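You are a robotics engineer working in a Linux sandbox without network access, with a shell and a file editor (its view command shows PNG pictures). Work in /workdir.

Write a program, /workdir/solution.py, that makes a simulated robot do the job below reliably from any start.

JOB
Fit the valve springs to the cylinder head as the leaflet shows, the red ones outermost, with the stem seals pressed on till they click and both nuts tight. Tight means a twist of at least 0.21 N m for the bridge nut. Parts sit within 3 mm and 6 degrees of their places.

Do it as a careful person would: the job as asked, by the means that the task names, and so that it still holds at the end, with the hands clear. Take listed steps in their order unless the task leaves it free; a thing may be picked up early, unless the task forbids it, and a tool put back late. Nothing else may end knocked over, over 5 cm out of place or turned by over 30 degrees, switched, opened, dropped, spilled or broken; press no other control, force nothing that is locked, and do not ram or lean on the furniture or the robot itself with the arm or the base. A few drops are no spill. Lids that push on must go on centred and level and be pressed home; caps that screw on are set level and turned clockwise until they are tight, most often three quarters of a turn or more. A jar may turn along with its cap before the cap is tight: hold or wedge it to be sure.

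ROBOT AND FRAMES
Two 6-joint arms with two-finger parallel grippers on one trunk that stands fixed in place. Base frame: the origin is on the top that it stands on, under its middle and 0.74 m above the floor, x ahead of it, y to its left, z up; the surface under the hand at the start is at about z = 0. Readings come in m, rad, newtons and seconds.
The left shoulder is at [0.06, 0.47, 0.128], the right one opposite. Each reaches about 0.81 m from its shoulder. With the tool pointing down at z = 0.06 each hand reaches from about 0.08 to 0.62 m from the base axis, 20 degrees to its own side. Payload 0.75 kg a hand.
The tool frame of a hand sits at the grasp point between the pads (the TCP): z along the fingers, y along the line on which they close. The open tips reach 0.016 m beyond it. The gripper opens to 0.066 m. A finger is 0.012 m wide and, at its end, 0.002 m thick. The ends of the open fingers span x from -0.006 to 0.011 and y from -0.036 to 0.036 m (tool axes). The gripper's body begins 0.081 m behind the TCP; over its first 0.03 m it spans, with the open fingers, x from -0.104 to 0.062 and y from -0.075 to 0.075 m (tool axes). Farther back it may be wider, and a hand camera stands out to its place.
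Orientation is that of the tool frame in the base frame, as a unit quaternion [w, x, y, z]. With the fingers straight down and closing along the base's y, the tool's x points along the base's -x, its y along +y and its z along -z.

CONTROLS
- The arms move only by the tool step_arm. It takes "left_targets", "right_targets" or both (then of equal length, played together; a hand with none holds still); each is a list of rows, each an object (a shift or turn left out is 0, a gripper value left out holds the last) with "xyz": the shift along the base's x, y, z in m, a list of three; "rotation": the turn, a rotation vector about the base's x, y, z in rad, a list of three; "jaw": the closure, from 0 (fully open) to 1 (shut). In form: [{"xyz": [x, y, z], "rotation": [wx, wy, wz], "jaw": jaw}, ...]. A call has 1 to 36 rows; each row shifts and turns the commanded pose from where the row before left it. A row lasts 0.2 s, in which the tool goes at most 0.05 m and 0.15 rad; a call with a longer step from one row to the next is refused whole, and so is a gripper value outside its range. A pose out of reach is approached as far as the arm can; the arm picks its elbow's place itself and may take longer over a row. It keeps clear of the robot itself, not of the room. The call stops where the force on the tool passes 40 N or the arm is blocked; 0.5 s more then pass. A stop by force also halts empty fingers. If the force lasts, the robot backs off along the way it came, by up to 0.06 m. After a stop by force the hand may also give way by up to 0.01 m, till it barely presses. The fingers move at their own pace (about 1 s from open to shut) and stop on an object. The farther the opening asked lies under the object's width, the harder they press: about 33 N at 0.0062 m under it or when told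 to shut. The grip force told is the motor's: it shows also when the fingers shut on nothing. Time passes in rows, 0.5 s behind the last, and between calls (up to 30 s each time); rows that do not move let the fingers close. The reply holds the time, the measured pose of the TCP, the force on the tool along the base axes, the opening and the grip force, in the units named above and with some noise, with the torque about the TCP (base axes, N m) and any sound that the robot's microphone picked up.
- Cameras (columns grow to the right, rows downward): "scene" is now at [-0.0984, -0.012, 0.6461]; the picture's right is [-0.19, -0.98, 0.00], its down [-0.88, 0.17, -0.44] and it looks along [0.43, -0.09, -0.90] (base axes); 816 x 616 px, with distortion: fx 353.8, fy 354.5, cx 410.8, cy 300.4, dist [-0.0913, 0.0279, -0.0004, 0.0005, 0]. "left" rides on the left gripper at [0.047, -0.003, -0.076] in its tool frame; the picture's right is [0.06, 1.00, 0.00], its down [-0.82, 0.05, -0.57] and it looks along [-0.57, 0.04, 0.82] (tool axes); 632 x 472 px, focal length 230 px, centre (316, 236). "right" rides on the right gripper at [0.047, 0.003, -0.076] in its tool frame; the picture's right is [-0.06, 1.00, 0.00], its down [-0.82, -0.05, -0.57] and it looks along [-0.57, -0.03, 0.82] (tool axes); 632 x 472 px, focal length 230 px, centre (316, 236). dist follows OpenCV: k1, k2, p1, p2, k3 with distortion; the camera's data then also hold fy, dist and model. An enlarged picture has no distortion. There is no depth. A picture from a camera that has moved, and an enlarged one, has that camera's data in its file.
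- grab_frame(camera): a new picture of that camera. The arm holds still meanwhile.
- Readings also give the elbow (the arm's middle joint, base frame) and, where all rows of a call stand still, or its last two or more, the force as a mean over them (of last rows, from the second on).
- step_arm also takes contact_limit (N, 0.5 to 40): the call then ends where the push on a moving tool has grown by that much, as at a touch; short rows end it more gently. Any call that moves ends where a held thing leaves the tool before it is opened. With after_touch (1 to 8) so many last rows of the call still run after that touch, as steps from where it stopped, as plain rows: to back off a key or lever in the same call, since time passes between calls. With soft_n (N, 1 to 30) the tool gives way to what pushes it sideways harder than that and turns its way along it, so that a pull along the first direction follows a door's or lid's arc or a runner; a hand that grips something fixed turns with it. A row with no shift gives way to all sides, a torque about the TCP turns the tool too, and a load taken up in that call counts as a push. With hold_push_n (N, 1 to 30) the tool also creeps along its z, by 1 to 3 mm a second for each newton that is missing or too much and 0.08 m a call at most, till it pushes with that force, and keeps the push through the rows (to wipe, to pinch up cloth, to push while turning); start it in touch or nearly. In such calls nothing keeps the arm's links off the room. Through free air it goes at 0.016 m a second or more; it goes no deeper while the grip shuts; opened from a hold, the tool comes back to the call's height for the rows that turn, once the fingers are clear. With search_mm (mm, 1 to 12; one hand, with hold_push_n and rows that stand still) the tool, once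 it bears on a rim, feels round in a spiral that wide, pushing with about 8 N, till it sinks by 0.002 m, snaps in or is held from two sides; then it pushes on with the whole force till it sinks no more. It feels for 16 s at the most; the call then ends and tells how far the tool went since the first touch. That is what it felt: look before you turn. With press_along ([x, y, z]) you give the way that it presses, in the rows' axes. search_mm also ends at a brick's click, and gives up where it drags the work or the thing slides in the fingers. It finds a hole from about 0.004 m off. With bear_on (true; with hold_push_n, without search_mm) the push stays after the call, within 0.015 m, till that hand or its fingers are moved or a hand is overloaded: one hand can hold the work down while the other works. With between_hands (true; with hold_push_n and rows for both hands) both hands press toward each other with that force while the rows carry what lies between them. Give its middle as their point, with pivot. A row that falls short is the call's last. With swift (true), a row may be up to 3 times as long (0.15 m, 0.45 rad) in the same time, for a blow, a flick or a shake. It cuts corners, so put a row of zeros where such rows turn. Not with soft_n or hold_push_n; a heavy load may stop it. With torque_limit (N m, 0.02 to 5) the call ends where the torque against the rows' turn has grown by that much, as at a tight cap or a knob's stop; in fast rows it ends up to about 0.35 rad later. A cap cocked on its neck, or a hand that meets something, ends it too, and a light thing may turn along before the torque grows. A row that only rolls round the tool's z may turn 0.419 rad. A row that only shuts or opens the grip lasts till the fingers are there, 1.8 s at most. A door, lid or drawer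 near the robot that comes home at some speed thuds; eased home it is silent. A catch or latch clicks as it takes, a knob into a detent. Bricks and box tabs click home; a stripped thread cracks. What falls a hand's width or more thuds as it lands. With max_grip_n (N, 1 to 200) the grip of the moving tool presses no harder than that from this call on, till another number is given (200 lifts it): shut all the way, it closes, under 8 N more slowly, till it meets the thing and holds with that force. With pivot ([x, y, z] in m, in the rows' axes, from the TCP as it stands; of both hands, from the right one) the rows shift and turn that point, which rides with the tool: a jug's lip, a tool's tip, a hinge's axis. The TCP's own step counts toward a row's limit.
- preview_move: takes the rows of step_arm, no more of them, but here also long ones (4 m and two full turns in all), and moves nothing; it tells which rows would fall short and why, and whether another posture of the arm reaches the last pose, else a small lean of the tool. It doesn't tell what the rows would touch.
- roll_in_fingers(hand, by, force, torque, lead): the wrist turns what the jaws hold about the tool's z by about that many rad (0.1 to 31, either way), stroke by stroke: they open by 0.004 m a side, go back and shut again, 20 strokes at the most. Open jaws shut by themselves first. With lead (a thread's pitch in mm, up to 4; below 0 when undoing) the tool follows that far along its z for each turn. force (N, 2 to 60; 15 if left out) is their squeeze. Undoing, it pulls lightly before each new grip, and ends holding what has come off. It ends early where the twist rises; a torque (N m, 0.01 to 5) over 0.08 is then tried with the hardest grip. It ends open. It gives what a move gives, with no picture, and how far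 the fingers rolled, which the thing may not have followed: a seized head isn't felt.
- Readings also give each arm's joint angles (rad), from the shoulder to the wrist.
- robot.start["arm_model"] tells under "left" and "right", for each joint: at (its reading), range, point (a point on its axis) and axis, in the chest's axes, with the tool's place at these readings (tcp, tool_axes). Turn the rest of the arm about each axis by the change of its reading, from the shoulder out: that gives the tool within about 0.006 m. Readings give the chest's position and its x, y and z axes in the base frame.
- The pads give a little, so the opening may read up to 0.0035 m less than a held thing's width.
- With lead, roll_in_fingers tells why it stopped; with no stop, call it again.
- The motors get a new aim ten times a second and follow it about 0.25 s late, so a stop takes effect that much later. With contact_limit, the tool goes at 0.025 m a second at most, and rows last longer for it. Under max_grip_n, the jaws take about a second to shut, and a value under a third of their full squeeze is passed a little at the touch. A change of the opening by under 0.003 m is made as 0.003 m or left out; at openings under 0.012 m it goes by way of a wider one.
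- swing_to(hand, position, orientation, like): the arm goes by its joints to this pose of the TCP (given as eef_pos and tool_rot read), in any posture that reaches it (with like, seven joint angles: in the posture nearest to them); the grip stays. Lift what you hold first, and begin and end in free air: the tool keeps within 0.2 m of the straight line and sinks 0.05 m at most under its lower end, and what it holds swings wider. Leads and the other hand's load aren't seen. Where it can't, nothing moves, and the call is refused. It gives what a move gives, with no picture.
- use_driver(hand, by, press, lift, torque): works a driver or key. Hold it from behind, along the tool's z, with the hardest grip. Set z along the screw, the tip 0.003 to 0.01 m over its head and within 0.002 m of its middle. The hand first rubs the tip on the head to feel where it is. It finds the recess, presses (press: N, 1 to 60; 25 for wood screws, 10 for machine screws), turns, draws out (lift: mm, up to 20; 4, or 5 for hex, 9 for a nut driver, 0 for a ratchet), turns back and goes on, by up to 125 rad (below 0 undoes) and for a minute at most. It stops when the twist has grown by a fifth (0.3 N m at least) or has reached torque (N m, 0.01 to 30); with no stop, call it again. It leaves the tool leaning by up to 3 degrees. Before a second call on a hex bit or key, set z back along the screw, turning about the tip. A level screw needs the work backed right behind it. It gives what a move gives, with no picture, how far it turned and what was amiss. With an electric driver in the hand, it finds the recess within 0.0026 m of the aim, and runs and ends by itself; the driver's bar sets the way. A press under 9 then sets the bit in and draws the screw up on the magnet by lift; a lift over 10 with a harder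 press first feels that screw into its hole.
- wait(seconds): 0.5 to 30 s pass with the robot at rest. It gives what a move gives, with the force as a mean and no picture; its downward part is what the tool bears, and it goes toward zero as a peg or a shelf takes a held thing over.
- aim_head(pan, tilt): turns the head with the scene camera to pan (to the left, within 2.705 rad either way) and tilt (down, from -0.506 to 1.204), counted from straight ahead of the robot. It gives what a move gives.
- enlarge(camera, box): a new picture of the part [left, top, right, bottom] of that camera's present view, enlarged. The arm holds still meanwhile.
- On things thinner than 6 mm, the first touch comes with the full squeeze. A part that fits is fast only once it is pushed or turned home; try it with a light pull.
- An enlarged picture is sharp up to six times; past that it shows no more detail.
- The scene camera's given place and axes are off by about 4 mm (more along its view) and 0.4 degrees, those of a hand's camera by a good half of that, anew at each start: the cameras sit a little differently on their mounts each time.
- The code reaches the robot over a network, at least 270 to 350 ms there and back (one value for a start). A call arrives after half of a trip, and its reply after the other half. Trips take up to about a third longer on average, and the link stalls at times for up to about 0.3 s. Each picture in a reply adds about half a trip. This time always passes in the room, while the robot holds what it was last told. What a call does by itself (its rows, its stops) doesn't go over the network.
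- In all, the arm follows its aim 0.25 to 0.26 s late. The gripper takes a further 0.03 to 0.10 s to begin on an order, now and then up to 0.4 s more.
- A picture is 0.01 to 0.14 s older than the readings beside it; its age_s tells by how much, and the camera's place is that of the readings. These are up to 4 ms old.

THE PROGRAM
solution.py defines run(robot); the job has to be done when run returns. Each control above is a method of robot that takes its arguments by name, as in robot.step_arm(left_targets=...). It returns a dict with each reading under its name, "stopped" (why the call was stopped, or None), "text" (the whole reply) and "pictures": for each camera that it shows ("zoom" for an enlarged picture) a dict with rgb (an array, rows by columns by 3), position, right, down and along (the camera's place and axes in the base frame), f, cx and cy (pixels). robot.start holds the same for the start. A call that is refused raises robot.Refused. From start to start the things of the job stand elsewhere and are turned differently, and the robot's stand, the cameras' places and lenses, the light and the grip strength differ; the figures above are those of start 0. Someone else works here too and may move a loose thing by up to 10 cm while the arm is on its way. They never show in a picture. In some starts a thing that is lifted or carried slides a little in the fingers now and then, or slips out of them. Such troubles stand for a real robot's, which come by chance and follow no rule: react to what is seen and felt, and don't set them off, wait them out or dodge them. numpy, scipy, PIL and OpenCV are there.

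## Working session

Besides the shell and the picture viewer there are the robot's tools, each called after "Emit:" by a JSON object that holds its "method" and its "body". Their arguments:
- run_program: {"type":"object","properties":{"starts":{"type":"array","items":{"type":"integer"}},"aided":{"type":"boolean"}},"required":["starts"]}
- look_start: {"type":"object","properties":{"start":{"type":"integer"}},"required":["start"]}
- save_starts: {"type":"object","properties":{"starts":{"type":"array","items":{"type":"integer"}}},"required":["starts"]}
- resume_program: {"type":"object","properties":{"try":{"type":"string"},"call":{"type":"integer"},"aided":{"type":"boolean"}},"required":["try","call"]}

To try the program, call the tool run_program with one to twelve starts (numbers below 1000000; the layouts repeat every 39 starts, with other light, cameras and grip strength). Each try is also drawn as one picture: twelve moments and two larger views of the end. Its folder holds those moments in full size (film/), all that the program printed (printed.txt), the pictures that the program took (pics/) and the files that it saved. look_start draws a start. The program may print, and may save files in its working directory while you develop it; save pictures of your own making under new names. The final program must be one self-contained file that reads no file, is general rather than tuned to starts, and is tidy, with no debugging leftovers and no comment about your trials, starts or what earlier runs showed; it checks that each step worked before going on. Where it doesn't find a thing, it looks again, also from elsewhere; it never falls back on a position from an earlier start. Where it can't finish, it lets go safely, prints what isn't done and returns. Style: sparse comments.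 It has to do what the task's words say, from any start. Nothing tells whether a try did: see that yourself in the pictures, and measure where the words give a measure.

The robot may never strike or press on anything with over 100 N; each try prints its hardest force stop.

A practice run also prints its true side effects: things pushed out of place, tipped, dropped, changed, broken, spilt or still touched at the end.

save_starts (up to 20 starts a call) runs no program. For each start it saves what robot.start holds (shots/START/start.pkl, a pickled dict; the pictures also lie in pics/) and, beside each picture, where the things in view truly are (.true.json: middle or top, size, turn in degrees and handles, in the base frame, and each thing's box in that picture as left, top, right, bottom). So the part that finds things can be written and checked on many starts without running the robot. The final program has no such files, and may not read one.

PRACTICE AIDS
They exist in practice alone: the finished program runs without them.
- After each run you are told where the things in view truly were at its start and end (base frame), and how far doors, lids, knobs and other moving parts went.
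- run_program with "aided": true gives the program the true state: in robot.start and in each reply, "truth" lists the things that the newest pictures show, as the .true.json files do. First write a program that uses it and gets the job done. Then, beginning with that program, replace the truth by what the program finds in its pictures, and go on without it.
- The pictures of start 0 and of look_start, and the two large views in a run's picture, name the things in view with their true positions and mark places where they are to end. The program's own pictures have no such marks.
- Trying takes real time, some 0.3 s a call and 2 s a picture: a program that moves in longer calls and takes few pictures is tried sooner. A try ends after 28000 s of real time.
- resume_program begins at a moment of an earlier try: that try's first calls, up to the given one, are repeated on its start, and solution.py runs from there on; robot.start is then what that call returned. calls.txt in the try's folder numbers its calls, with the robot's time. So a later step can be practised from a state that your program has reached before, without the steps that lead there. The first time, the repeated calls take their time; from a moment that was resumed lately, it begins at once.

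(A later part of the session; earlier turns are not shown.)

```bash
cd /workdir && cat src/e_arm.py src/g_bench.py
```

```text
# ---------------------------------------------------------------- the arms

class Trouble(Exception):
    """A step that did not work and may be tried again."""


class Stuck(Exception):
    """A step that is given up."""


OPEN, TIP = 66 * MM, 15.8 * MM
LOWEST = np.array([-2.6, -1.5, 0.5, -2.4, 0.3, -2.85])
HIGHEST = np.array([2.6, 1.15, 2.8, 2.4, 2.1, 2.85])


def finger(back, across, out, half_width):
    """A point of the finger on the +y side: back from its tip, across and out from 0 to 1; in mm."""
    near, far = -1.5 - 0.36 * back, 8.5 + 0.19 * back + 0.9 * min(max(back - 44, 0), 11)
    inner, outer = 0.1 * back, min(1.6 + 0.467 * back, 27)
    return near + across * (far - near), half_width + inner + out * (outer - inner), TIP / MM - back


def fingers(width, backs=(0, 3, 7, 12, 18, 25, 34, 44, 56, 70, 85)):
    one = [finger(back, across, out, width / 2 / MM) for back in backs
           for across, out in ((0, 0), (1, 0), (0, 1), (0.5, 1), (1, 1), (0, 0.5), (1, 0.5))]
    return np.r_[one, np.multiply(one, (1, -1, 1))] * MM


def finger_edges(width):
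    ends = [((0, 0, 0), (0, 1, 0)), ((1, 0, 0), (38, 0, 0)), ((1, 1, 1), (28, 1, 1)), ((1, 1, 0), (28, 1, 0))]
    lines = np.array([[finger(*end, width / 2 / MM) for end in pair] for pair in ends])
    return Wire(np.r_[lines, lines * (1, -1, 1)], 1.5 * MM)


BODY = np.array([(x, y, -78) for x in (-30, 0, 32, 65) for y in (-78, -52, -26, 0, 26, 52, 78)]
                + [(x, y, -125) for x in (-30, 18, 65) for y in (-78, -26, 26, 78)]
                + [(x, y, z) for x in (-65, -107) for y in (-30, 0, 30) for z in (-102, -130, -160)]
                + [(x, y, z) for x, y in ((-45, 0), (45, 0), (0, -45), (0, 45)) for z in (-170, -220)]) * MM


def clearance(solids, poses, points):
    """For each pose, how near these points of the tool come to the solids or the table (up to 3 cm)."""
    cloud = carry(poses, points).astype(np.float32)
    gaps = np.minimum(cloud[..., 2] + MM, 0.03)
    for solid in solids:
        corners = solid.corners
        low, high = corners.min(0) - 0.03, corners.max(0) + 0.03
        near = (cloud[..., 2] < high[2]) & (cloud[..., 1] > low[1]) & (cloud[..., 1] < high[1]) \
            & (cloud[..., 0] > low[0]) & (cloud[..., 0] < high[0])
        gaps[near] = np.minimum(gaps[near], solid.gap(cloud[near]) + solid.loose * MM)
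    return gaps.min(1)


def eased(count):
    return (1 - np.cos(np.arange(1, count + 1) * np.pi / count)) / 2


class Arm:
    """Poses given to an arm and read from it are the tool's true ones, as far as the chart knows."""

    def __init__(self, robot, side, chart):
        self.robot, self.side, self.chart = robot, side, chart
        self.read(robot.start)
        self.lens = Shot.of(robot.start["pictures"][side])
        self.mount = self.told_mount = inv(forward(side, self.joints)) @ self.lens.pose
        self.aim = self.joints + self.lag(self.joints, 0)
        self.held, self.shunned = None, []

    def read(self, reply):
        w, x, y, z = reply[self.side + "_tool_rot"]
        self.joints = backward(self.side, frame(Rotation.from_quat((x, y, z, w)).as_matrix(), reply[self.side + "_eef_pos"]))
        self.width, self.force = reply[self.side + "_grip_width"], np.array(reply[self.side + "_wrist_force"])
        return reply

    @property
    def pose(self):
        return forward(self.side, self.joints + self.chart[self.side])

    @property
    def load(self):
        return Part(self.held.kind, self.pose @ self.held.pose)

    def lag(self, joints, sides):
        """How far the joints stay behind their aims: by their weight, and by friction on the side they came from."""
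        out = UPPER_ARM * np.sin(joints[..., 1:2] + UPPER_BEND) * np.eye(6)[1]
        return sides * (np.array([4.2, 6.5, 7.5, 2.3, 2, 3.8]) * 1e-3 + 0.026 * out) - 0.06 * out - (0, 0.008, 0.003, 0, 0, 0)

    def strain(self, poses):
        """0 for an easy posture, more near the arm's limits, infinite beyond them."""
        q = backward(self.side, poses) - self.chart[self.side]
        room = np.minimum(q - LOWEST, HIGHEST - q).min(-1)
        room = np.minimum(room, np.maximum(1.9 - abs(q[..., 5]), 1.45 - q[..., 4]))
        return np.where(room < 0, np.inf, (1 - room / 0.3).clip(0) ** 2)

    def rows(self, path):
        targets = np.r_[[self.joints] * 4, path - self.chart[self.side]]
        sides = ((targets[4:] - targets[:-4]) / 0.0015).clip(-1, 1)
        aims = targets[4:] + self.lag(targets[4:], sides)
        poses, rows = forward(self.side, np.r_[[self.aim], aims]), []
        for step in map(twist, poses[1:], poses):
            count = int(max(norm(step[:3]) / 0.048, norm(step[3:]) / 0.145)) + 1
            rows += [{"xyz": (step[:3] / count).tolist(), "rotation": (step[3:] / count).tolist()}] * count
        return rows, aims[-1], sides[-1]

    def step(self, rows, **options):
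        reply = self.read(self.robot.step_arm(**{self.side + "_targets": rows}, **options))
        if reply["stopped"]:
            self.aim = self.joints + self.lag(self.joints, 0)
        if self.held and (self.width < 7 * MM or "left the tool" in (reply["stopped"] or "")):
            name, self.held = self.held.kind.name, None
            raise Trouble(f"a {name} slipped out of the {self.side} hand")
        return reply

    def play(self, path, trust=1.0, **options):
        """Runs through the joint angles, a row each, then mends the idea of where the aim is; gives why it stopped."""
        rows, aim, sides = self.rows(path)
        for first in range(0, len(rows), 36):
            stopped = self.step(rows[first:first + 36], **options)["stopped"]
            if stopped:
                return stopped
        least, most = (self.joints + self.lag(self.joints, np.where(abs(sides) < 1, end, sides)) for end in (-1, 1))
        self.aim = aim + trust * (aim.clip(least, most) - aim)

    def timed(self, path, pace):
        """The joint path, as rows that start and end gently and go at most about pace a row."""
        poses = forward(self.side, path)
        steps = np.array(list(map(twist, poses[1:], poses)))
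        way = np.r_[0, np.cumsum(np.maximum(norm(steps[:, :3]) / pace, norm(steps[:, 3:]) / 0.14) + 1e-6)]
        ticks = eased(int(1.5 * way[-1]) + 2) * way[-1]
        return np.transpose([np.interp(ticks, way, column) for column in path.T])

    def line(self, goal, pace=0.012):
        start = self.pose
        poses = np.array([twisted(start, twist(goal, start) * k / 8) for k in range(9)])
        return self.timed(backward(self.side, poses), pace)

    def go(self, path, trust=1.0, **options):
        stopped = self.play(path, trust, **options)
        if stopped:
            raise Trouble(f"the {self.side} arm was stopped: {stopped}")

    def slide(self, goal, pace=0.012, **options):
        self.go(self.line(self.drawn_in(goal), pace), **options)

    def drawn_in(self, poses):
        """The poses, moved level toward the shoulder as far as it takes to reach them."""
        wrist = poses[..., :3, 3] - poses[..., :3, 2] * HAND - SHOULDER[self.side]
        over = norm(wrist[..., :2]) - np.sqrt((0.599 ** 2 - wrist[..., 2] ** 2).clip(0.01))
        return shifted(poses, -unit(wrist * (1, 1, 0)) * over.clip(0)[..., None])

    def outline(self, width=None):
        points = [fingers(self.width if width is None else width), BODY]
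        return np.vstack(points + ([self.held.hull] if self.held else []))

    def travel(self, goal, solids):
        """To the goal by way of the joints, and just high enough to clear the solids."""
        ends = self.joints + self.chart[self.side], backward(self.side, goal)
        poses = forward(self.side, np.linspace(*ends, 41))
        lift, points = np.zeros(len(poses)), self.outline()
        solids = [solid for solid in solids if solid.corners[:, 2].max() < 0.35]
        for _ in range(30):
            short = (0.018 - clearance(solids, self.drawn_in(shifted(poses, lift[:, None] * UP)), points)).clip(0, 0.03)
            if short.max() < 2 * MM:
                break
            lift += short * 1.2
        lift = np.maximum(lift, ndimage.gaussian_filter1d(ndimage.maximum_filter1d(lift, 7), 1.5, mode="nearest"))
        legs = [shifted(poses[0], np.linspace(0, lift[0], 6)[:, None] * UP), shifted(poses, lift[:, None] * UP),
                shifted(poses[-1], np.linspace(lift[-1], 0, 6)[:, None] * UP)]
        self.go(np.vstack([self.timed(backward(self.side, self.drawn_in(leg)), pace)
                           for leg, pace, rise in zip(legs, (0.025, 0.042, 0.02), (lift[0], 1, lift[-1])) if rise > MM]))

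    def settle(self, goal, points, within, height, tries, **options):
        """Corrects until these points of the tool are that near to where the goal has them, sideways and in height."""
        stops = 0
        for attempt in range(tries):
            miss = (carry(goal, points) - carry(self.pose, points)) / (1 + 0.15 * attempt)
            if norm(miss[..., :2]).max() < within and abs(miss[..., 2]).max() < height:
                return
            stopped = self.play(self.line(goal), 0.6, **options)
            stops += bool(stopped)
            if stopped and (stops > 1 or not options):
                raise Trouble(f"the {self.side} arm was stopped: {stopped}")

    def jaws(self, width, **options):
        self.step([{"jaw": float(np.clip(1 - width / OPEN, 0, 1))}], **options)

    def push(self, force, seconds, **options):
        """Presses straight down; gives what was heard."""
        rows = [{}] * min(round(seconds * 5), 36)
        reply = self.step(rows, hold_push_n=float(force), press_along=[0, 0, -1], **options)
        if not reply["stopped"]:
            self.aim = self.joints + self.lag(self.joints, self.sides(-UP))
        return reply.get("heard") or ""

    def sides(self, way):
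        """The way each joint turns when the tool goes this way."""
        return ((backward(self.side, shifted(self.pose, way * 0.005)) - backward(self.side, self.pose)) / 0.0015).clip(-1, 1)

    def rise(self, height, pace=0.012):
        goal = self.drawn_in(shifted(self.pose, UP * height))
        self.slide(goal, pace)
        if goal[2, 3] - self.pose[2, 3] > height / 3:
            self.slide(goal, pace)

    def look(self, points=None):
        """A picture from the hand, enlarged to these points if any are given."""
        if points is None:
            picture = self.robot.grab_frame(camera=self.side)["pictures"][self.side]
        else:
            self.lens.pose = self.pose @ self.mount
            box = self.lens.box(points)
            picture = self.robot.enlarge(camera=self.side, box=box)["pictures"]["zoom"]
        shot = Shot.of(picture)
        self.joints = backward(self.side, shot.pose @ inv(self.told_mount))
        shot.pose = self.pose @ self.mount
        return shot

    def past_fingers(self, shot):
        """A copy of the picture in which the fingers are left out."""
        shot = shot.copy()
        for backs in ((0, 44), (44, 56, 80)):
            for points in np.split(carry(self.pose, fingers(self.width, backs)), 2):
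                shot.hide(points, shot.f * 0.01)
        return shot

    def find_fingers(self):
        """Sets the camera's mount by where it shows the fingers."""
        self.jaws(0.036)
        shape = finger_edges(self.width)
        shot = self.look(carry(self.pose, shape.points * 1.2))
        ray = unit(self.pose[:3, 3] - shot.eye)
        view = shot.facing(self.pose[:3, 3], 0.35 * MM, 0.055)
        pose = sweep(view, shape, [shifted(self.pose, ray * d * MM) for d in range(-6, 7, 2)], 20)[0][1]
        pose, _ = fit(shot, shape, frame(self.pose[:3, :3], pose[:3, 3]), (5, 3, 2, 2), spread(2 * MM, 0.003))
        note("fingers", self.side, agreement(shot, shape, pose), twist(pose, self.pose) * 1000)  #dev
        if agreement(shot, shape, pose) < 0.4:
            return False
        self.mount = inv(pose) @ shot.pose
        return True


# ---------------------------------------------------------------- keeping track of the table

def around(point, radius):
    return point + directions(20) * radius


def with_guesses(shot, part):
    return [part.pose] + [frame(rot, part.middle) for rot in part.kind.guesses(unit(part.middle - shot.eye))]


class Bench:
    """What is known of the table, and the ways of looking at it."""

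    def __init__(self, robot):
        self.robot, self.chart = robot, Chart()
        self.arms = [Arm(robot, side, self.chart) for side in SHOULDER]
        self.loose, self.fitted = [], []

    def seat(self, kind, y):
        return self.chart.place(HEAD) @ frame(pos=(0, y * MM, kind.seat))

    def parts(self):
        return self.loose + [Part(kind, self.seat(kind, y)) for kind, y in self.fitted]

    def solids(self, but=None):
        return self.chart.solids() + [part.solid for part in self.parts() if part is not but]

    def nearest_arm(self, point):
        return min(self.arms, key=lambda arm: norm(point - SHOULDER[arm.side]))

    def park(self, arm):
        goal = frame(DOWN, SHOULDER[arm.side] + (0.19, 0, 0.17))
        if norm(twist(goal, arm.pose)[:3]) > 0.05:
            arm.travel(goal, self.solids())

    def travel(self, arm, goal, but=None):
        for other in self.arms:
            if other is not arm:
                self.park(other)
        arm.travel(goal, self.solids(but))
        if norm(twist(arm.drawn_in(goal), arm.pose)[:3]) > 0.03:
            arm.travel(goal, self.solids(but))

    def overlook(self, arm, point, height, aside=0.0):
        """Brings the hand's camera over a point."""
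        out = point - SHOULDER[arm.side]
        rot = about(UP, np.arctan2(out[1], out[0]) + aside) @ DOWN
        self.travel(arm, arm.drawn_in(frame(rot, point + rot[:, 0] * 0.3 * height + UP * height)))

    def overview(self, pan=0.0):
        """The table as the head's camera shows it, with the fixtures entered in the chart."""
        for arm in self.arms:
            self.park(arm)
        self.robot.aim_head(pan=pan, tilt=0.95)
        lens = Shot.of(self.robot.grab_frame(camera="scene")["pictures"]["scene"])
        boxes = [lens.box(carry(lens.pose, [(a - 0.28, b - 0.21, 1), (a + 0.28, b + 0.21, 1)]))
                 for a, b in itertools.product((-0.74, -0.25, 0.25, 0.74), (-0.16, 0.25, 0.66))]
        view = from_above([Shot.of(self.robot.enlarge(camera="scene", box=box)["pictures"]["zoom"]) for box in boxes], 0.5 * MM)
        self.scene = view.pose
        for fixture, middle in ((HEAD, (0.28, 0)), (BOARDS[0], (0.3, 0.29)), (BOARDS[1], (0.3, -0.32)), (LEAFLET, (0.48, 0))):
            view.pose = self.scene_pose()
            merit, pose = locate(view, fixture, middle, 0.16)
            note("overview", fixture.name, "%.2f" % merit, pose[:2, 3], "%.1f" % (heading(pose) / DEG))  #dev
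            moved = fixture not in self.chart.known or norm(twist(pose, self.chart.place(fixture))[:3]) > 0.012
            if merit > 0.3 and moved:
                self.chart.enter(fixture, pose)
                if fixture is not LEAFLET:
                    seen = fit(view.scaled(0.7 * MM), fixture.shape, pose, (3, 2, 1.5, 1.5), spread(0.01, 0.008))
                    self.chart.learn(fixture, self.scene_pose, *seen)
        return view

    def scene_pose(self):
        return twisted(self.scene, self.chart["scene"])

    def search(self, view, kinds, spare=0):
        """Adds to the loose parts those of these kinds that a view from above shows and that are still missing."""
        coarse = view.scaled(1.2 * MM)
        coarse.clear = coarse.covered(standing((420 if spare else 280, 680, 0), 310).corners)
        for solid in ROOM[:-1] + [solid.at(self.chart.place(LEAFLET)) for solid in LEAFLET.solids]:
            coarse.hide(solid.corners)
        for solid in HEAD.solids[2 * (spare > 0):]:
            coarse.hide(solid.at(self.chart.place(HEAD)).corners)
        for part in self.parts():
            coarse.hide(part.hull, 4)
        for kind in kinds:
            if kind is RETAINER:
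                for peg in BOARDS[0].solids[1:]:
                    coarse.hide(peg.at(self.chart.place(BOARDS[0])).corners)
            missing = kind.count - sum(part.kind is kind for part in self.parts())
            found = lying_about(view, coarse, kind, self.solids(), max(missing, 0) + spare)
            for part in found: note("  found", part)  #dev
            self.loose = found + self.loose

    def views(self):
        """Views from above: the head's camera's, then the hands', beginning where the work was going on."""
        near = min(self.arms, key=lambda arm: arm.pose[2, 3]).pose[:3, 3]
        yield self.overview()
        spots = np.array(list(itertools.product((0, 0.14, 0.29, 0.43, 0.56), np.arange(-0.5, 0.51, 1 / 6), [0])))
        for spot in spots[norm(spots - near).argsort()]:
            arm = self.nearest_arm(spot)
            if 0.2 < norm(spot - SHOULDER[arm.side]) < 0.65 and ROOM[-2].gap(spot) > 0.1:
                arm.jaws(OPEN)
                self.overlook(arm, spot, 0.13 + 0.04 * (abs(spot[1]) < 0.2))
                yield from_above([arm.past_fingers(arm.look())], 0.6 * MM)
        yield from map(self.overview, (0.25, -0.25))

    def arm_for(self, part, seat):
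        """Of the arms that reach the part, the one nearest to its seat."""
        arm = self.nearest_arm(seat[:3, 3])
        return arm if norm((part.middle - SHOULDER[arm.side])[:2]) < 0.54 else self.nearest_arm(part.middle)

    def find(self, kind, seat):
        """A loose part of this kind that was seen from close by, and the arm to take it with."""
        views = None
        while True:
            for part in [part for part in self.loose if part.kind is kind]:
                arm = self.arm_for(part, seat)
                if part in self.loose and self.examine(arm, part):
                    return arm, part
                self.forget(part)
                if views is None:
                    break
            views = views or self.views()
            view = next(views, None)
            if view is None:
                raise Stuck(f"no {kind.name} is to be found")
            self.search(view, [kind], spare=1)

    def forget(self, part):
        self.loose = [other for other in self.loose if other is not part]

    def sight(self, arm, shot, fixture=HEAD):
        """Mends the chart, and the picture's place, by what the picture shows of a fixture."""
        view, place = arm.past_fingers(shot), self.chart.place(fixture)
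        for part in self.parts() + ([arm.load] if arm.held else []):
            view.hide(part.hull, 2 * MM * shot.f / norm(part.middle - shot.eye))
        if fixture is not HEAD:
            view.hide(HEAD.solids[0].at(self.chart.place(HEAD)).corners)
        coarse, k = view.scaled(MM), shot.f * MM / shot.eye[2]
        ray = unit(place[:3, 3] - shot.eye)
        wide = [twisted(place, np.r_[ray * depth * MM, ray * roll * DEG]) for depth in (-6, 0, 6) for roll in range(-8, 9, 2)]
        for poses, span in (([place], 7 if fixture is HEAD else 13), (wide, 32)):
            pose = sweep(coarse, fixture.shape, poses, span, 0.8)[0][1]
            pose, _ = fit(coarse, fixture.shape, pose, (4, 3, 3, 2), spread(0.01, 0.04))
            pose, information = fit(view, fixture.shape, pose, (2 * k, 1 + k, 2, 1.5), spread(0.01, 0.04))
            merit = agreement(view, fixture.shape, pose, 1.2 + 0.3 * k)
            trusted = len(poses) == 1 and norm(twist(pose, place)[:3]) < 0.006
            note("  sight", fixture.name, "%.2f" % merit, span, twist(pose, place) * np.repeat((1e3, 1 / DEG), 3))  #dev
            draw("sight", view, fixture.shape, pose)  #dev
            if merit > (0.3 if trusted else 0.42):
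                self.chart.loosen(arm.side, fixture)
                self.chart.learn(fixture, lambda: arm.pose @ arm.mount, pose, information)
                shot.pose = arm.pose @ arm.mount
                return True
            if fixture is not HEAD:
                break
        return False

    def calibrate(self, arm):
        """Finds the fingers, the cylinder head and the nearer board in the hand's pictures."""
        found = sighted = 0
        for aside, height in ((0, 0.14), (0.7, 0.11), (-0.7, 0.12), (0.3, 0.18), (-0.3, 0.1)):
            if not found or sighted < 3:
                self.overlook(arm, self.seat(SEAL, 40 * np.sign(SHOULDER[arm.side][1]))[:3, 3], height, aside)
                found = found or arm.find_fingers()
                sighted += self.sight(arm, arm.look())
        if not found or sighted < 3:
            raise Trouble(f"the {arm.side} hand's camera does not show the cylinder head")
        for board in BOARDS:
            if board in self.chart.known and self.nearest_arm(self.chart.place(board)[:3, 3]) is arm:
                for aside, height in ((0, 0.15), (0.7, 0.11)):
                    self.overlook(arm, self.chart.place(board)[:3, 3], height, aside)
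                    self.sight(arm, arm.look(), board)
        note("  offsets", self.chart[arm.side] / DEG, self.chart[HEAD], self.chart["scene"] * 1e3)  #dev

    def examine(self, arm, part):
        """Looks closely at a loose part and at those beside it, from elsewhere too if in doubt."""
        eyes, seen = [], []
        for _ in range(3):
            goal = next((goal for goal in viewpoints(arm, part, self.solids(part))
                         if all(norm((goal @ arm.mount)[:3, 3] - eye) > 0.06 for eye in eyes)), None)
            if goal is None:
                break
            arm.jaws(0.05)
            self.travel(arm, goal)
            wide = arm.look()
            for fixture in self.chart.known:
                if fixture is not LEAFLET and norm(self.chart.place(fixture)[:3, 3] - part.middle) < 0.2:
                    self.sight(arm, wide, fixture)
            for other in self.loose:
                if other is not part and norm(other.middle - part.middle) < 0.06 + other.kind.size and not eyes:
                    self.recheck(arm.past_fingers(wide), other, [other.pose], 0.01, SURE)
            shot = arm.past_fingers(arm.look(around(part.middle, part.kind.size + 0.024)))
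            eyes.append(shot.eye)
            if not self.recheck(shot, part, with_guesses(shot, part), 0.022, 1.5 * LIKELY):
                if not seen:
                    break
            elif part.merit > SURE or any(part.kind.alike(part.pose, pose) and norm(pose[:3, 3] - part.middle) < 4 * MM for pose in seen):
                self.loose = [other for other in self.loose if other is part or norm(other.middle - part.middle) > 0.006]
                return True
            else:
                seen.append(part.pose)
        return False

    def recheck(self, shot, part, poses, span, least):
        keep("recheck", shot, part, poses, span, self.solids(part))  #dev
        seen = recognise(shot, part.kind, poses, span, self.solids(part), 8)
        note("  recheck", seen, "moved", (seen.middle - part.middle) * 1e3)  #dev
        draw("part", shot, part.kind.detail, seen.pose, 2)  #dev
        if seen.merit > least:
            part.pose, part.merit = seen.pose, seen.merit
        return seen.merit > least

    def check_load(self, arm):
        """Measures how the part sits in the fingers."""
        load, kind = arm.load, arm.held.kind
        shot = arm.look(around(load.middle, kind.size + 0.008))
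        shot = arm.past_fingers(shot) if isinstance(kind, Spring) else shot
        poses = [twisted(load.pose, np.r_[0 * UP, arm.pose[:3, 1] * a * DEG]) for a in sorted(range(-60, 61, 10), key=abs)]
        if self.recheck(shot, load, poses, 0.008, LIKELY) and abs(carry(inv(arm.pose), load.middle)[1]) < 2.5 * MM:
            arm.held = Part(kind, inv(arm.pose) @ load.pose)
        note("  held", arm.held.middle * 1e3, arm.held.pose[:3, 2], "width %.1f" % (arm.width * 1e3))  #dev
```

```bash
cd /workdir && cat src/a_geom.py src/c_things.py src/d_chart.py
```

```text
"""Fits stem seals, springs, retainers, bridge and nuts to the cylinder head."""
import copy
import itertools
from contextlib import suppress
from functools import cache, cached_property

import cv2
import numpy as np
from scipy import ndimage
from scipy.spatial import cKDTree
from scipy.spatial.transform import Rotation

MM = 0.001
DEG = np.pi / 180
EX, EY, UP = np.eye(3)
DOWN = np.diag([-1.0, 1.0, -1.0])


# ---------------------------------------------------------------- geometry

def norm(v):
    return np.linalg.norm(v, axis=-1)


def unit(v):
    return v / (norm(v)[..., None] + 1e-12)


def turn(vector):
    return Rotation.from_rotvec(vector).as_matrix()


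def turn_vector(rot):
    return Rotation.from_matrix(rot).as_rotvec()


def about(axis, angles):
    return turn(np.multiply.outer(angles, axis))


def frame(rot=np.eye(3), pos=(0, 0, 0)):
    pose = np.zeros(np.broadcast_shapes(np.shape(rot)[:-2], np.shape(pos)[:-1]) + (4, 4))
    pose[..., :3, :3], pose[..., :3, 3], pose[..., 3, 3] = rot, pos, 1
    return pose


def inv(pose):
    return np.linalg.inv(pose)


def carry(pose, points):
    if pose.ndim > 2:
        return points @ pose[:, :3, :3].swapaxes(1, 2) + pose[:, None, :3, 3]
    return np.asarray(points) @ pose[:3, :3].T + pose[:3, 3]


def shifted(pose, by):
    return frame(pose[..., :3, :3], pose[..., :3, 3] + by)


def heading(pose):
    return np.arctan2(pose[1, 0], pose[0, 0])


def angle(a, b):
    return np.arccos(np.clip(unit(a) @ unit(b), -1, 1))


def shortest_turn(a, b):
    normal = np.cross(a, b)
    if norm(normal) < 1e-9:
        normal = np.cross(a, (0.6, 0.64, 0.48))
    return turn(unit(normal) * angle(a, b))


def axis_frame(axis, pos):
    return frame(shortest_turn(UP, axis), pos)


def twist(goal, pose):
    """Shift and turn that take pose to goal."""
    return np.r_[goal[:3, 3] - pose[:3, 3], turn_vector(goal[:3, :3] @ pose[:3, :3].T)]


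def twisted(pose, by):
    return frame(turn(by[3:]) @ pose[:3, :3], pose[:3, 3] + by[:3])


def circle(count):
    a = np.arange(count) * 2 * np.pi / count
    return np.c_[np.cos(a), np.sin(a), 0 * a]


def spread(shift, rotation):
    """Information matrix of a pose that is known to within these errors."""
    return np.diag(np.r_[np.ones(3) / shift, np.ones(3) / rotation] ** 2)


# ---------------------------------------------------------------- the things of the job

class Solid:
    """A box (three half sizes in mm) or a drum (radius and half height), for keeping clear of."""

    def __init__(self, half, pose, loose=False):
        self.half, self.pose, self.loose = np.array(half) * MM, pose, loose

    def at(self, pose):
        return Solid(self.half / MM, pose @ self.pose, self.loose)

    def gap(self, points):
        local = carry(inv(self.pose), points)
        if len(self.half) == 2:
            local = np.stack([norm(local[..., :2]), local[..., 2]], -1)
        beyond = abs(local) - self.half
        return norm(beyond.clip(0)) + beyond.max(-1).clip(None, 0)

    def may_hide(self, part, eye):
        """Whether it lies on the eye's side of a plane that parts it from the part."""
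        gap = self.gap(part.middle)
        away = unit(self.gap(part.middle + np.eye(3) * MM) - self.gap(part.middle - np.eye(3) * MM))
        return ((part.middle - part.hull) @ away).max() - 2 * MM < gap < min(0.1, away @ (part.middle - eye))

    @property
    def corners(self):
        if len(self.half) == 2:
            return carry(self.pose, np.vstack([circle(16) * self.half[0] + UP * z * self.half[1] for z in (-1, 1)]))
        return carry(self.pose, np.array(list(itertools.product((-1, 1), repeat=3))) * self.half)


def standing(half, x=0, y=0, z=0):
    return Solid(half, frame(pos=np.array([x, y, z + half[-1]]) * MM))


def gap_to(solids, points):
    return np.min([points[..., 2]] + [solid.gap(points) for solid in solids], axis=0)


class Fixture:
    """Something that stands level on the table, with its frame at a known height."""

    def __init__(self, name, shape, rough, solids, height=0.0):
        self.name, self.shape, self.rough, self.solids, self.height = name, shape, rough, solids, height


def board(name, half, top, pegs):
    pieces = [(Block(half + (7,)), UP * 7 * MM)]
    pieces += [(Lathe([(0, 14), (r, 14), (r, top), (0, top)], gap=2 * MM), np.array([x, y, 0]) * MM)
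               for x, y, r in pegs]
    return Fixture(name, Group(pieces), Group(pieces),
                   [standing(half + (27,), z=-40)] + [standing((r, top / 2), x, y) for x, y, r in pegs])


def cylinder_head():
    post = Lathe([(0, 0), (9.2, 0), (9.2, 1.5), (5.2, 1.5), (5.2, 13.3), (4.8, 13.7), (2.5, 13.7),
                  (2.5, 41.2), (2, 41.7), (0, 41.7)], gap=2 * MM)
    stud = Lathe([(0, 0), (3.9, 0), (3.9, 67.8), (3, 68.7), (0, 68.7)], gap=2 * MM)
    labels = [[(-36 + 6 * a, y + 9.9 * b, 0.1) for a, b in ((1, 1), (1, -1), (-1, -1), (-1, 1))] for y in STEMS]
    labels = [(corners[k - 1], corners[k]) for corners in labels for k in range(4)]
    deck = [((x, -108, 4), (x, 108, 4)) for x in (-59.7, -53.5, 53.5, 59.7)] \
        + [((-46, y, 0), (46, y, 0)) for y in (-125.1, 125.1)]
    shape = Group([(post, EY * y * MM) for y in STEMS] + [(stud, EY * y * MM) for y in STUDS]
                  + [(Wire(labels, 2 * MM), 0 * EY), (Wire(deck, 4 * MM), 0 * EY)])
    solids = [standing((63, 125, 36), z=-72), standing((75, 140, 27), z=-112)]
    solids += [standing((3.2, 112, 2), x) for x in (-56.6, 56.6)]
    solids += [standing(half, y=y) for y in STEMS for half in ((2.5, 20.85), (5.2, 6.85))]
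    solids += [standing((3.9, 34.35), y=y) for y in STUDS]
    return Fixture("head", shape, Wire(labels + deck, 7 * MM), solids, 72 * MM)


def leaflet():
    lean = turn(EY * 27 * DEG)
    lines = [((0, -205, 3), (0, 205, 3))] + [(lean @ (-1.4, y, 8), lean @ (-1.4, y, 120)) for y in (-210, 210)]
    card = Solid((6, 222, 155), frame(lean, lean @ (0.003, 0, 0.152)))
    return Fixture("leaflet", Wire(lines, 4 * MM), Wire(lines, 7 * MM), [card])


STEMS, STUDS = (75, 25, -25, -75), (113, -113)
HEAD, LEAFLET = cylinder_head(), leaflet()
BOARDS = (board("spring board", (60, 105), 18.5,
                [(x, y, r) for x, r in ((29.6, 8.5), (-33.5, 4.6)) for y in (-78, -26, 26, 78)]),
          board("retainer board", (80, 135), 21.5,
                [(-44.6, y, 3.1) for y in (110, 64, 18, -28)] + [(-51.6, -85, 4), (-1.7, -105, 4)]))
ROOM = [standing((112, 10), 60, y) for y in (-470, 470)] + [standing((75, 90), 60, y) for y in (-470, 470)] \
    + [standing((45, 200), -10), standing((20, 700, 300), 710)]


def directions(count):
    k = np.arange(count) + 0.5
    z = 1 - 2 * k / count
    return np.r_[[UP, -UP], np.c_[np.sqrt(1 - z * z)[:, None] * np.c_[np.cos(2.4 * k), np.sin(2.4 * k)], z]]


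class Round:
    """A kind of round part; its z points up when it is fitted.

    It is held on its band. Its foot meets the stem or stud at entry and is home at seat, in mm over the deck;
    up to slack over that it may be let go.
    rests tells for each tilt at which it may be set down how many grips it then still takes.
    """
    either_way, certain = False, 0.38

    def __init__(self, name, count, outline, tint, band, entry, seat, slack, rests):
        height = max(z for _, z in outline)
        self.entry, self.seat, self.rests = (entry + height / 2) * MM, (seat + height / 2) * MM, rests
        self.name, self.count, self.band = name, count, (np.array(band) - height / 2) * MM
        self.shape = self.detail = Lathe(outline, tint, (0.6 + height / 16) * MM if height < 20 else 1.5 * MM, -height / 2)
        self.radius, self.top, self.size = self.shape.radius, self.shape.top, self.shape.size
        self.pixel, self.span = self.size / 24, 16 * MM
        self.slack, self.ends = slack * MM, np.outer((-1, 1), UP * self.top)
        self.hull, self.solid = self.shape.hull, Solid((self.radius / MM, height / 2), frame(), True)

    def guesses(self, ray):
        return [shortest_turn(UP, axis) for axis in directions(180) if axis @ ray < 0.1 or not self.either_way]

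    def variants(self, view, close, pose):
        pose = sweep(view, self.shape, nearby(view.eye, pose, (-7, 0, 7), (-12, -6, 0, 6, 12)), 3, 0.6, colour=0.3)[0][1]
        poses = nearby(view.eye, pose, (-8, -4, 0, 4, 8), (-6, -3, 0, 3, 6))
        return [sweep(close, self.shape, poses, 9, colour=0)[0][1]]

    def alike(self, a, b):
        return angle(a[:3, 2], b[:3, 2]) < 20 * DEG


class Spring(Round):
    either_way, certain = True, 0.26

    def __init__(self, tint):
        tube = [(10.5, 0), (12.3, 0), (13, 0.7), (13, 39.3), (12.3, 40), (10.5, 40), (9.8, 39.3), (9.8, 0.7)]
        super().__init__(tint + " spring", 2, tube, tint, (0, 40), 41.7, 0, 2.4, {0: 1, 90: 1.4})
        self.detail = Coil(tint)

    def variants(self, view, close, pose):
        view, tint = close.facing(pose[:3, 3], 0.5 * MM, 1.5 * self.size), self.shape.tint
        whole, wire = Patch(view, view.blot(tint, 17, True)), Patch(view, view.tint(tint, True) > 0.5)
        ray, axis = unit(pose[:3, 3] - view.eye), pose[:3, 2]
        mirrored = axis_frame(axis - 2 * (axis @ ray) * ray, pose[:3, 3])
        poses = [whole.fit_outline(self.shape, start) for start in (pose, mirrored)]
        for scales in ((4, 3, 2, 2, 1.5), (2, 1.5, 1.5, 1, 1)):
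            poses = np.concatenate([pose @ frame(about(UP, np.arange(4) * np.pi / 2)) for pose in poses])
            found = sorted((wire.fit_wire(self.detail, pose, scales) for pose in poses), key=lambda item: -item[0])
            poses = [found[0][1]]
        return poses + [sweep(close, self.detail, poses[0] @ SPINS, 2, colour=0)[0][1]]


class Bar:
    """The bridge; its y runs along it."""
    name, count, either_way, certain = "bridge", 1, True, 0.38
    shape = detail = Block((17, 128, 5), [(y, 7.5) for y in STEMS] + [(y, 4.8) for y in STUDS], "orange")
    radius, top, size, pixel, span = 17 * MM, 5 * MM, shape.size, 1.8 * MM, 0.13
    hull = np.array(list(itertools.product((-17, 0, 17), range(-128, 129, 8), (-5, 5)))) * MM
    solid = Solid((17, 128, 5), frame(), True)
    entry, seat, slack, rests = 73.7 * MM, 50 * MM, 2.8 * MM, {0: 1}
    ends = np.outer(STUDS, EY * MM)

    def guesses(self, ray):
        return about(UP, np.arange(0, 180, 3) * DEG)

    def variants(self, view, close, pose):
        turns = itertools.product((-5, 0, 5), range(-90, 90, 12), (-1.5, 0, 1.5))
        poses = [pose @ frame(about(UP, c * DEG) @ about(EX, a * DEG) @ about(EY, b * DEG)) for a, b, c in turns]
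        return [p for _, p in sweep(view, self.shape, poses, 10, 0.6)[:3]]

    def alike(self, a, b):
        return abs(a[:3, 1] @ b[:3, 1]) > np.cos(4 * DEG)


SEAL = Round("seal", 4, [(6.28, 0), (7.6, 0), (7.6, 8), (6.2, 8), (7.2, 9), (7.2, 9.8), (7.6, 10.4), (7.2, 11), (7.2, 12),
                         (6.2, 13), (4.1, 13), (3.15, 12.05), (3.15, 8.95), (4.1, 8), (5.7, 8), (5.7, 0.57)],
             "green", (0, 12), 41.7, 6, 12, {0: 1, 90: 1.4, 180: 2.6})
RETAINER = Round("retainer", 4, [(4.9, 0), (8, 0), (9, 1), (9, 5), (12.86, 5), (13.4, 5.54), (13.4, 9.46), (12.86, 10),
                                 (5.43, 10), (3.9, 8.6), (3.9, 1)],
                 None, (5, 10), 41.7, 35, 2.6, {0: 1, 40: 1.3, 78: 1.8, 90: 2.4, 180: 3})
NUT = Round("nut", 2, [(4.95, 0), (8.45, 0), (9, 0.55), (9, 5), (14.45, 5), (15, 5.55), (15, 14.45), (14.45, 15),
                       (4.95, 15), (4.35, 14.25), (4.35, 0.75)], "brass", (5, 15), 68.7, 55, 10.5, {0: 1, 90: 2.2, 180: 3.4})
RED, BLUE, BRIDGE = Spring("red"), Spring("blue"), Bar()


class Part:
    def __init__(self, kind, pose, merit=0.0):
        self.kind, self.pose, self.merit = kind, pose, merit

    @property
    def middle(self):
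        return self.pose[:3, 3]

    @property
    def solid(self):
        return self.kind.solid.at(self.pose)

    @property
    def hull(self):
        return carry(self.pose, self.kind.hull)


# ---------------------------------------------------------------- where things and cameras truly are

SHOULDER = {"left": np.array([0.06, 0.47, 0.128]), "right": np.array([0.06, -0.47, 0.128])}
UPPER_ARM, UPPER_BEND, FOREARM, HAND = 0.30585, 0.19596, 0.3, 0.1997


def forward(side, joints):
    q = np.moveaxis(joints, -1, 0)
    upper = about(UP, q[0]) @ about(EY, q[1] + UPPER_BEND)
    fore = about(UP, q[0]) @ about(EY, q[1] + q[2])
    tool = fore @ about(UP, q[3]) @ about(EY, q[4]) @ about(UP, q[5])
    return frame(tool, SHOULDER[side] + upper[..., 2] * UPPER_ARM + fore[..., 2] * FOREARM + tool[..., 2] * HAND)


def backward(side, pose):
    """Joint angles with the elbow up; out of reach the arm is stretched."""
    x, y, z = np.moveaxis(pose[..., :3, 3] - pose[..., :3, 2] * HAND - SHOULDER[side], -1, 0)
    elbow = np.arccos(((x * x + y * y + z * z - UPPER_ARM ** 2 - FOREARM ** 2) / (2 * UPPER_ARM * FOREARM)).clip(-1, 1))
    lean = np.arctan2(np.hypot(x, y), z) - np.arctan2(FOREARM * np.sin(elbow), UPPER_ARM + FOREARM * np.cos(elbow))
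    swing = np.arctan2(y, x)
    w = about(EY, -lean - elbow) @ about(UP, -swing) @ pose[..., :3, :3]
    return np.stack([swing, lean - UPPER_BEND, elbow + UPPER_BEND, np.arctan2(w[..., 1, 2], w[..., 0, 2]),
                     np.arccos(w[..., 2, 2].clip(-1, 1)), np.arctan2(w[..., 2, 1], -w[..., 2, 0])], -1)


class Chart:
    """One running estimate of the joints' offsets, the scene camera's error and the fixtures' places."""

    def __init__(self):
        offsets = np.array([1, 1, 1, 2, 2, 3]) * DEG
        doubts = {"left": offsets, "right": offsets, "scene": np.repeat((6 * MM, 0.4 * DEG), 3)}
        doubts.update({fixture: (0.03, 0.03, 0.1) for fixture in (HEAD, LEAFLET) + BOARDS})
        ends = np.cumsum([len(doubt) for doubt in doubts.values()])
        self.slots = {key: slice(end - len(doubt), end) for (key, doubt), end in zip(doubts.items(), ends)}
        self.doubt = np.diag(np.concatenate(list(doubts.values())) ** 2)
        self.state = np.zeros(len(self.doubt))
        self.known = []

    def __getitem__(self, key):
        return self.state[self.slots[key]]

    def place(self, fixture):
        x, y, yaw = self[fixture]
        return frame(turn(UP * yaw), (x, y, fixture.height))

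    def enter(self, fixture, pose):
        slot = self.slots[fixture]
        self.state[slot] = *pose[:2, 3], heading(pose)
        self.doubt[slot], self.doubt[:, slot] = 0, 0
        self.doubt[slot, slot] = np.diag([0.03, 0.03, 0.1]) ** 2
        self.known += [fixture] * (fixture not in self.known)

    def solids(self):
        return ROOM + [solid.at(self.place(fixture)) for fixture in self.known for solid in fixture.solids]

    def learn(self, fixture, camera, seen, information):
        """Takes in a sighting; camera() gives the camera's pose under the present estimate."""
        relative, start = inv(camera()) @ seen, self.state.copy()
        noise = inv(information + spread(0.05, 0.5)) + inv(spread(0.5 * MM, 0.003))

        def miss(state):
            self.state = state
            return twist(camera() @ relative, self.place(fixture))

        state = start
        for _ in range(2):
            error = miss(state)
            slope = np.transpose([(miss(state + 1e-6 * step) - error) / 1e-6 for step in np.eye(len(state))])
            gain = self.doubt @ slope.T @ inv(slope @ self.doubt @ slope.T + noise)
            state = start - gain @ (error + slope @ (start - state))
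        self.state, self.doubt = state, self.doubt - gain @ slope @ self.doubt
        self.doubt = (self.doubt + self.doubt.T) / 2

    def loosen(self, side, fixture):
        """Allows for offsets that change with the posture, and for boards that shift."""
        slot = self.slots[side]
        self.doubt[slot, slot] += np.diag([0.5, 0.7, 0.7, 1, 1, 1]) ** 2 * 1e-6
        if fixture is not HEAD:
            slot = self.slots[fixture]
            self.doubt[slot, slot] += np.diag([MM, MM, 0.005]) ** 2


# ---------------------------------------------------------------- finding things

SURE, LIKELY = 0.18, 0.05
LEVEL = np.diag(1 / np.array([0.03, 0.03, 1e-4, 1e-4, 1e-4, 0.2]) ** 2)


def from_above(shots, pixel_size):
    """Joins pictures from one spot into a view straight down on the table."""
    eye, total, weight = shots[0].eye, 0, 1e-3
    size = int(1.36 / pixel_size), int(0.88 / pixel_size)
    centre = (0.68 - eye[1]) / pixel_size, (0.74 - eye[0]) / pixel_size
    for shot in shots:
        view = shot.redrawn(np.c_[-EY, -EX, -UP], eye[2] / pixel_size, centre, size)
        share = np.minimum(cv2.distanceTransform(view.clear, cv2.DIST_L2, 3), 60)[..., None]
        total, weight = total + view.rgb * share, weight + share
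    view.rgb = (total / weight).astype(np.uint8)
    view.clear = cv2.erode((weight[..., 0] > 0.5).astype(np.uint8), np.ones((9, 9)))
    return view


def locate(view, fixture, around, span):
    """A fixture's place in a view from above, and how well it agrees."""
    coarse, fine = view.scaled(2.2 * MM), view.scaled(0.8 * MM)
    poses = [frame(turn(UP * a * DEG), (*around, fixture.height)) for a in range(-30, 31, 2)]
    found = []
    for _, pose in sweep(coarse, fixture.rough, poses, int(span / 0.0022), 0.8, True)[:3]:
        poses = [pose @ frame(turn(UP * a * DEG)) for a in (-1, 0, 1)]
        pose = sweep(fine, fixture.shape, poses, 14, 1.0, True)[0][1]
        pose, _ = fit(fine, fixture.shape, pose, (4, 3, 2), LEVEL)
        found.append((agreement(fine, fixture.shape, pose, 2), pose))
    return max(found, key=lambda item: item[0])


def judged(view, close, kind, pose):
    merit = agreement(close, kind.detail, pose) * explained(close, kind.detail, pose, kind.hull)
    return Part(kind, pose, merit * (filled(view, kind.shape, pose) if kind.shape.tint else 1))


def close_up(shot, kind, point):
    native = norm(point - shot.eye) * (unit(point - shot.eye) @ shot.pose[:3, 2]) ** 1.5 / shot.f
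    return shot.facing(point, max(kind.detail.grain, 0.7 * native), (1.5 if isinstance(kind, Spring) else 1.3) * kind.size)


def recognise(shot, kind, poses, span, solids, tries):
    """The part that best explains the picture, starting from these poses and up to span beside them."""
    view = shot.facing(np.mean([pose[:3, 3] for pose in poses], 0), kind.pixel, span + 1.3 * kind.size)
    solids = [solid for solid in solids if solid.gap(poses[0][:3, 3]) < 0.08]
    tried, found = [], []

    def refined(pose):
        close, part = close_up(shot, kind, pose[:3, 3]), Part(kind, pose)
        for solid in solids:
            if solid.may_hide(part, shot.eye):
                close.hide(solid.corners, 2)
        return [judged(view, close, kind, fit(close, kind.detail, variant, (4, 2.5, 2, 1.5, 1.5), spread(0.006, 0.2))[0])
                for variant in kind.variants(view, close, pose)]

    def rank(part):
        return part.merit * (1.15 if abs(np.sin(2 * angle(part.pose[:3, 2], UP))) < 0.15 else 1)

    for _, pose in itertools.chain.from_iterable(
            sweep(view, kind.shape, some, int(span / kind.pixel), level=span > 0.03) for some in (poses[:1], poses)):
        if len(tried) >= tries or any(part.merit > kind.certain for part in found):
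            break
        if not any(kind.alike(pose, other) and norm(view.pixels(pose[:3, 3]) - view.pixels(other[:3, 3])) < 8 for other in tried):
            tried.append(pose)
            found += refined(pose)
    best = max(found, key=rank)
    return best if best.merit > kind.certain else max([best] + refined(best.pose), key=rank)


def rested(part, solids, shifts, doubt):
    """The shift, of those given, that best lets the part lie on what is there."""
    hull = part.hull[::2]
    near = [solid for solid in solids if solid.gap(part.middle) < part.kind.size + norm(shifts).max()]
    gaps = gap_to(near, hull + shifts[:, None]).min(1)
    below = gap_to(near, np.r_[part.middle[:2], hull[:, 2].min()] + shifts)
    return shifts[(abs(gaps) / (0.3 * MM) + below.clip(0) / (2 * MM) + (norm(shifts) / doubt) ** 2).argmin()]


def spot(view, kind):
    """Where in the view a part of this kind most likely lies: by its colour and by edges that run all ways."""
    blur = 0.7 * kind.radius * view.f / view.eye[2]
    ways = view.slopes[..., 1:] * view.clear[..., None]
    both = cv2.GaussianBlur(np.dstack([norm(ways), ways]), (0, 0), blur)
    mark = both[..., 0] - norm(both[..., 1:])
    if kind.shape.tint:
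        blot = view.blot(kind.shape.tint, 7)
        mark *= cv2.GaussianBlur(blot, (0, 0), blur) - cv2.GaussianBlur(blot, (0, 0), 2.5 * blur)
    return np.array(np.unravel_index(mark.argmax(), mark.shape)[::-1]) if mark.max() > 0.02 else None


def lying_about(view, coarse, kind, solids, count):
    """Up to count parts of this kind in a view from above; each is then left out of the coarse view."""
    found, rest = [], coarse.copy()
    for _ in range(count + 5):
        pixel = spot(rest, kind)
        if pixel is None or sum(part.merit > SURE for part in found) >= count:
            break
        line = rest.at_height(pixel, np.arange(0.13, -0.003, -0.002)[:, None])
        point = line[(gap_to(solids, line - UP * kind.top) < 0).argmax()]
        part = recognise(view, kind, [frame(rot, point) for rot in kind.guesses(rest.ray(pixel))], kind.span, solids, 4)
        along = np.arange(-30, 31)[:, None] * MM * unit(part.middle - view.eye)
        part.pose = shifted(part.pose, rested(part, solids, along, 8 * MM))
        rest.hide(point + circle(12) * kind.radius)
        if part.merit > LIKELY and all(norm(part.middle - other.middle) > kind.top for other in found):
            found.append(part)
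            rest.hide(part.hull, 2)
    found = sorted(found, key=lambda part: -part.merit)[:count]
    for part in found:
        coarse.hide(part.hull, 2)
        view.hide(part.hull)
    return found
```

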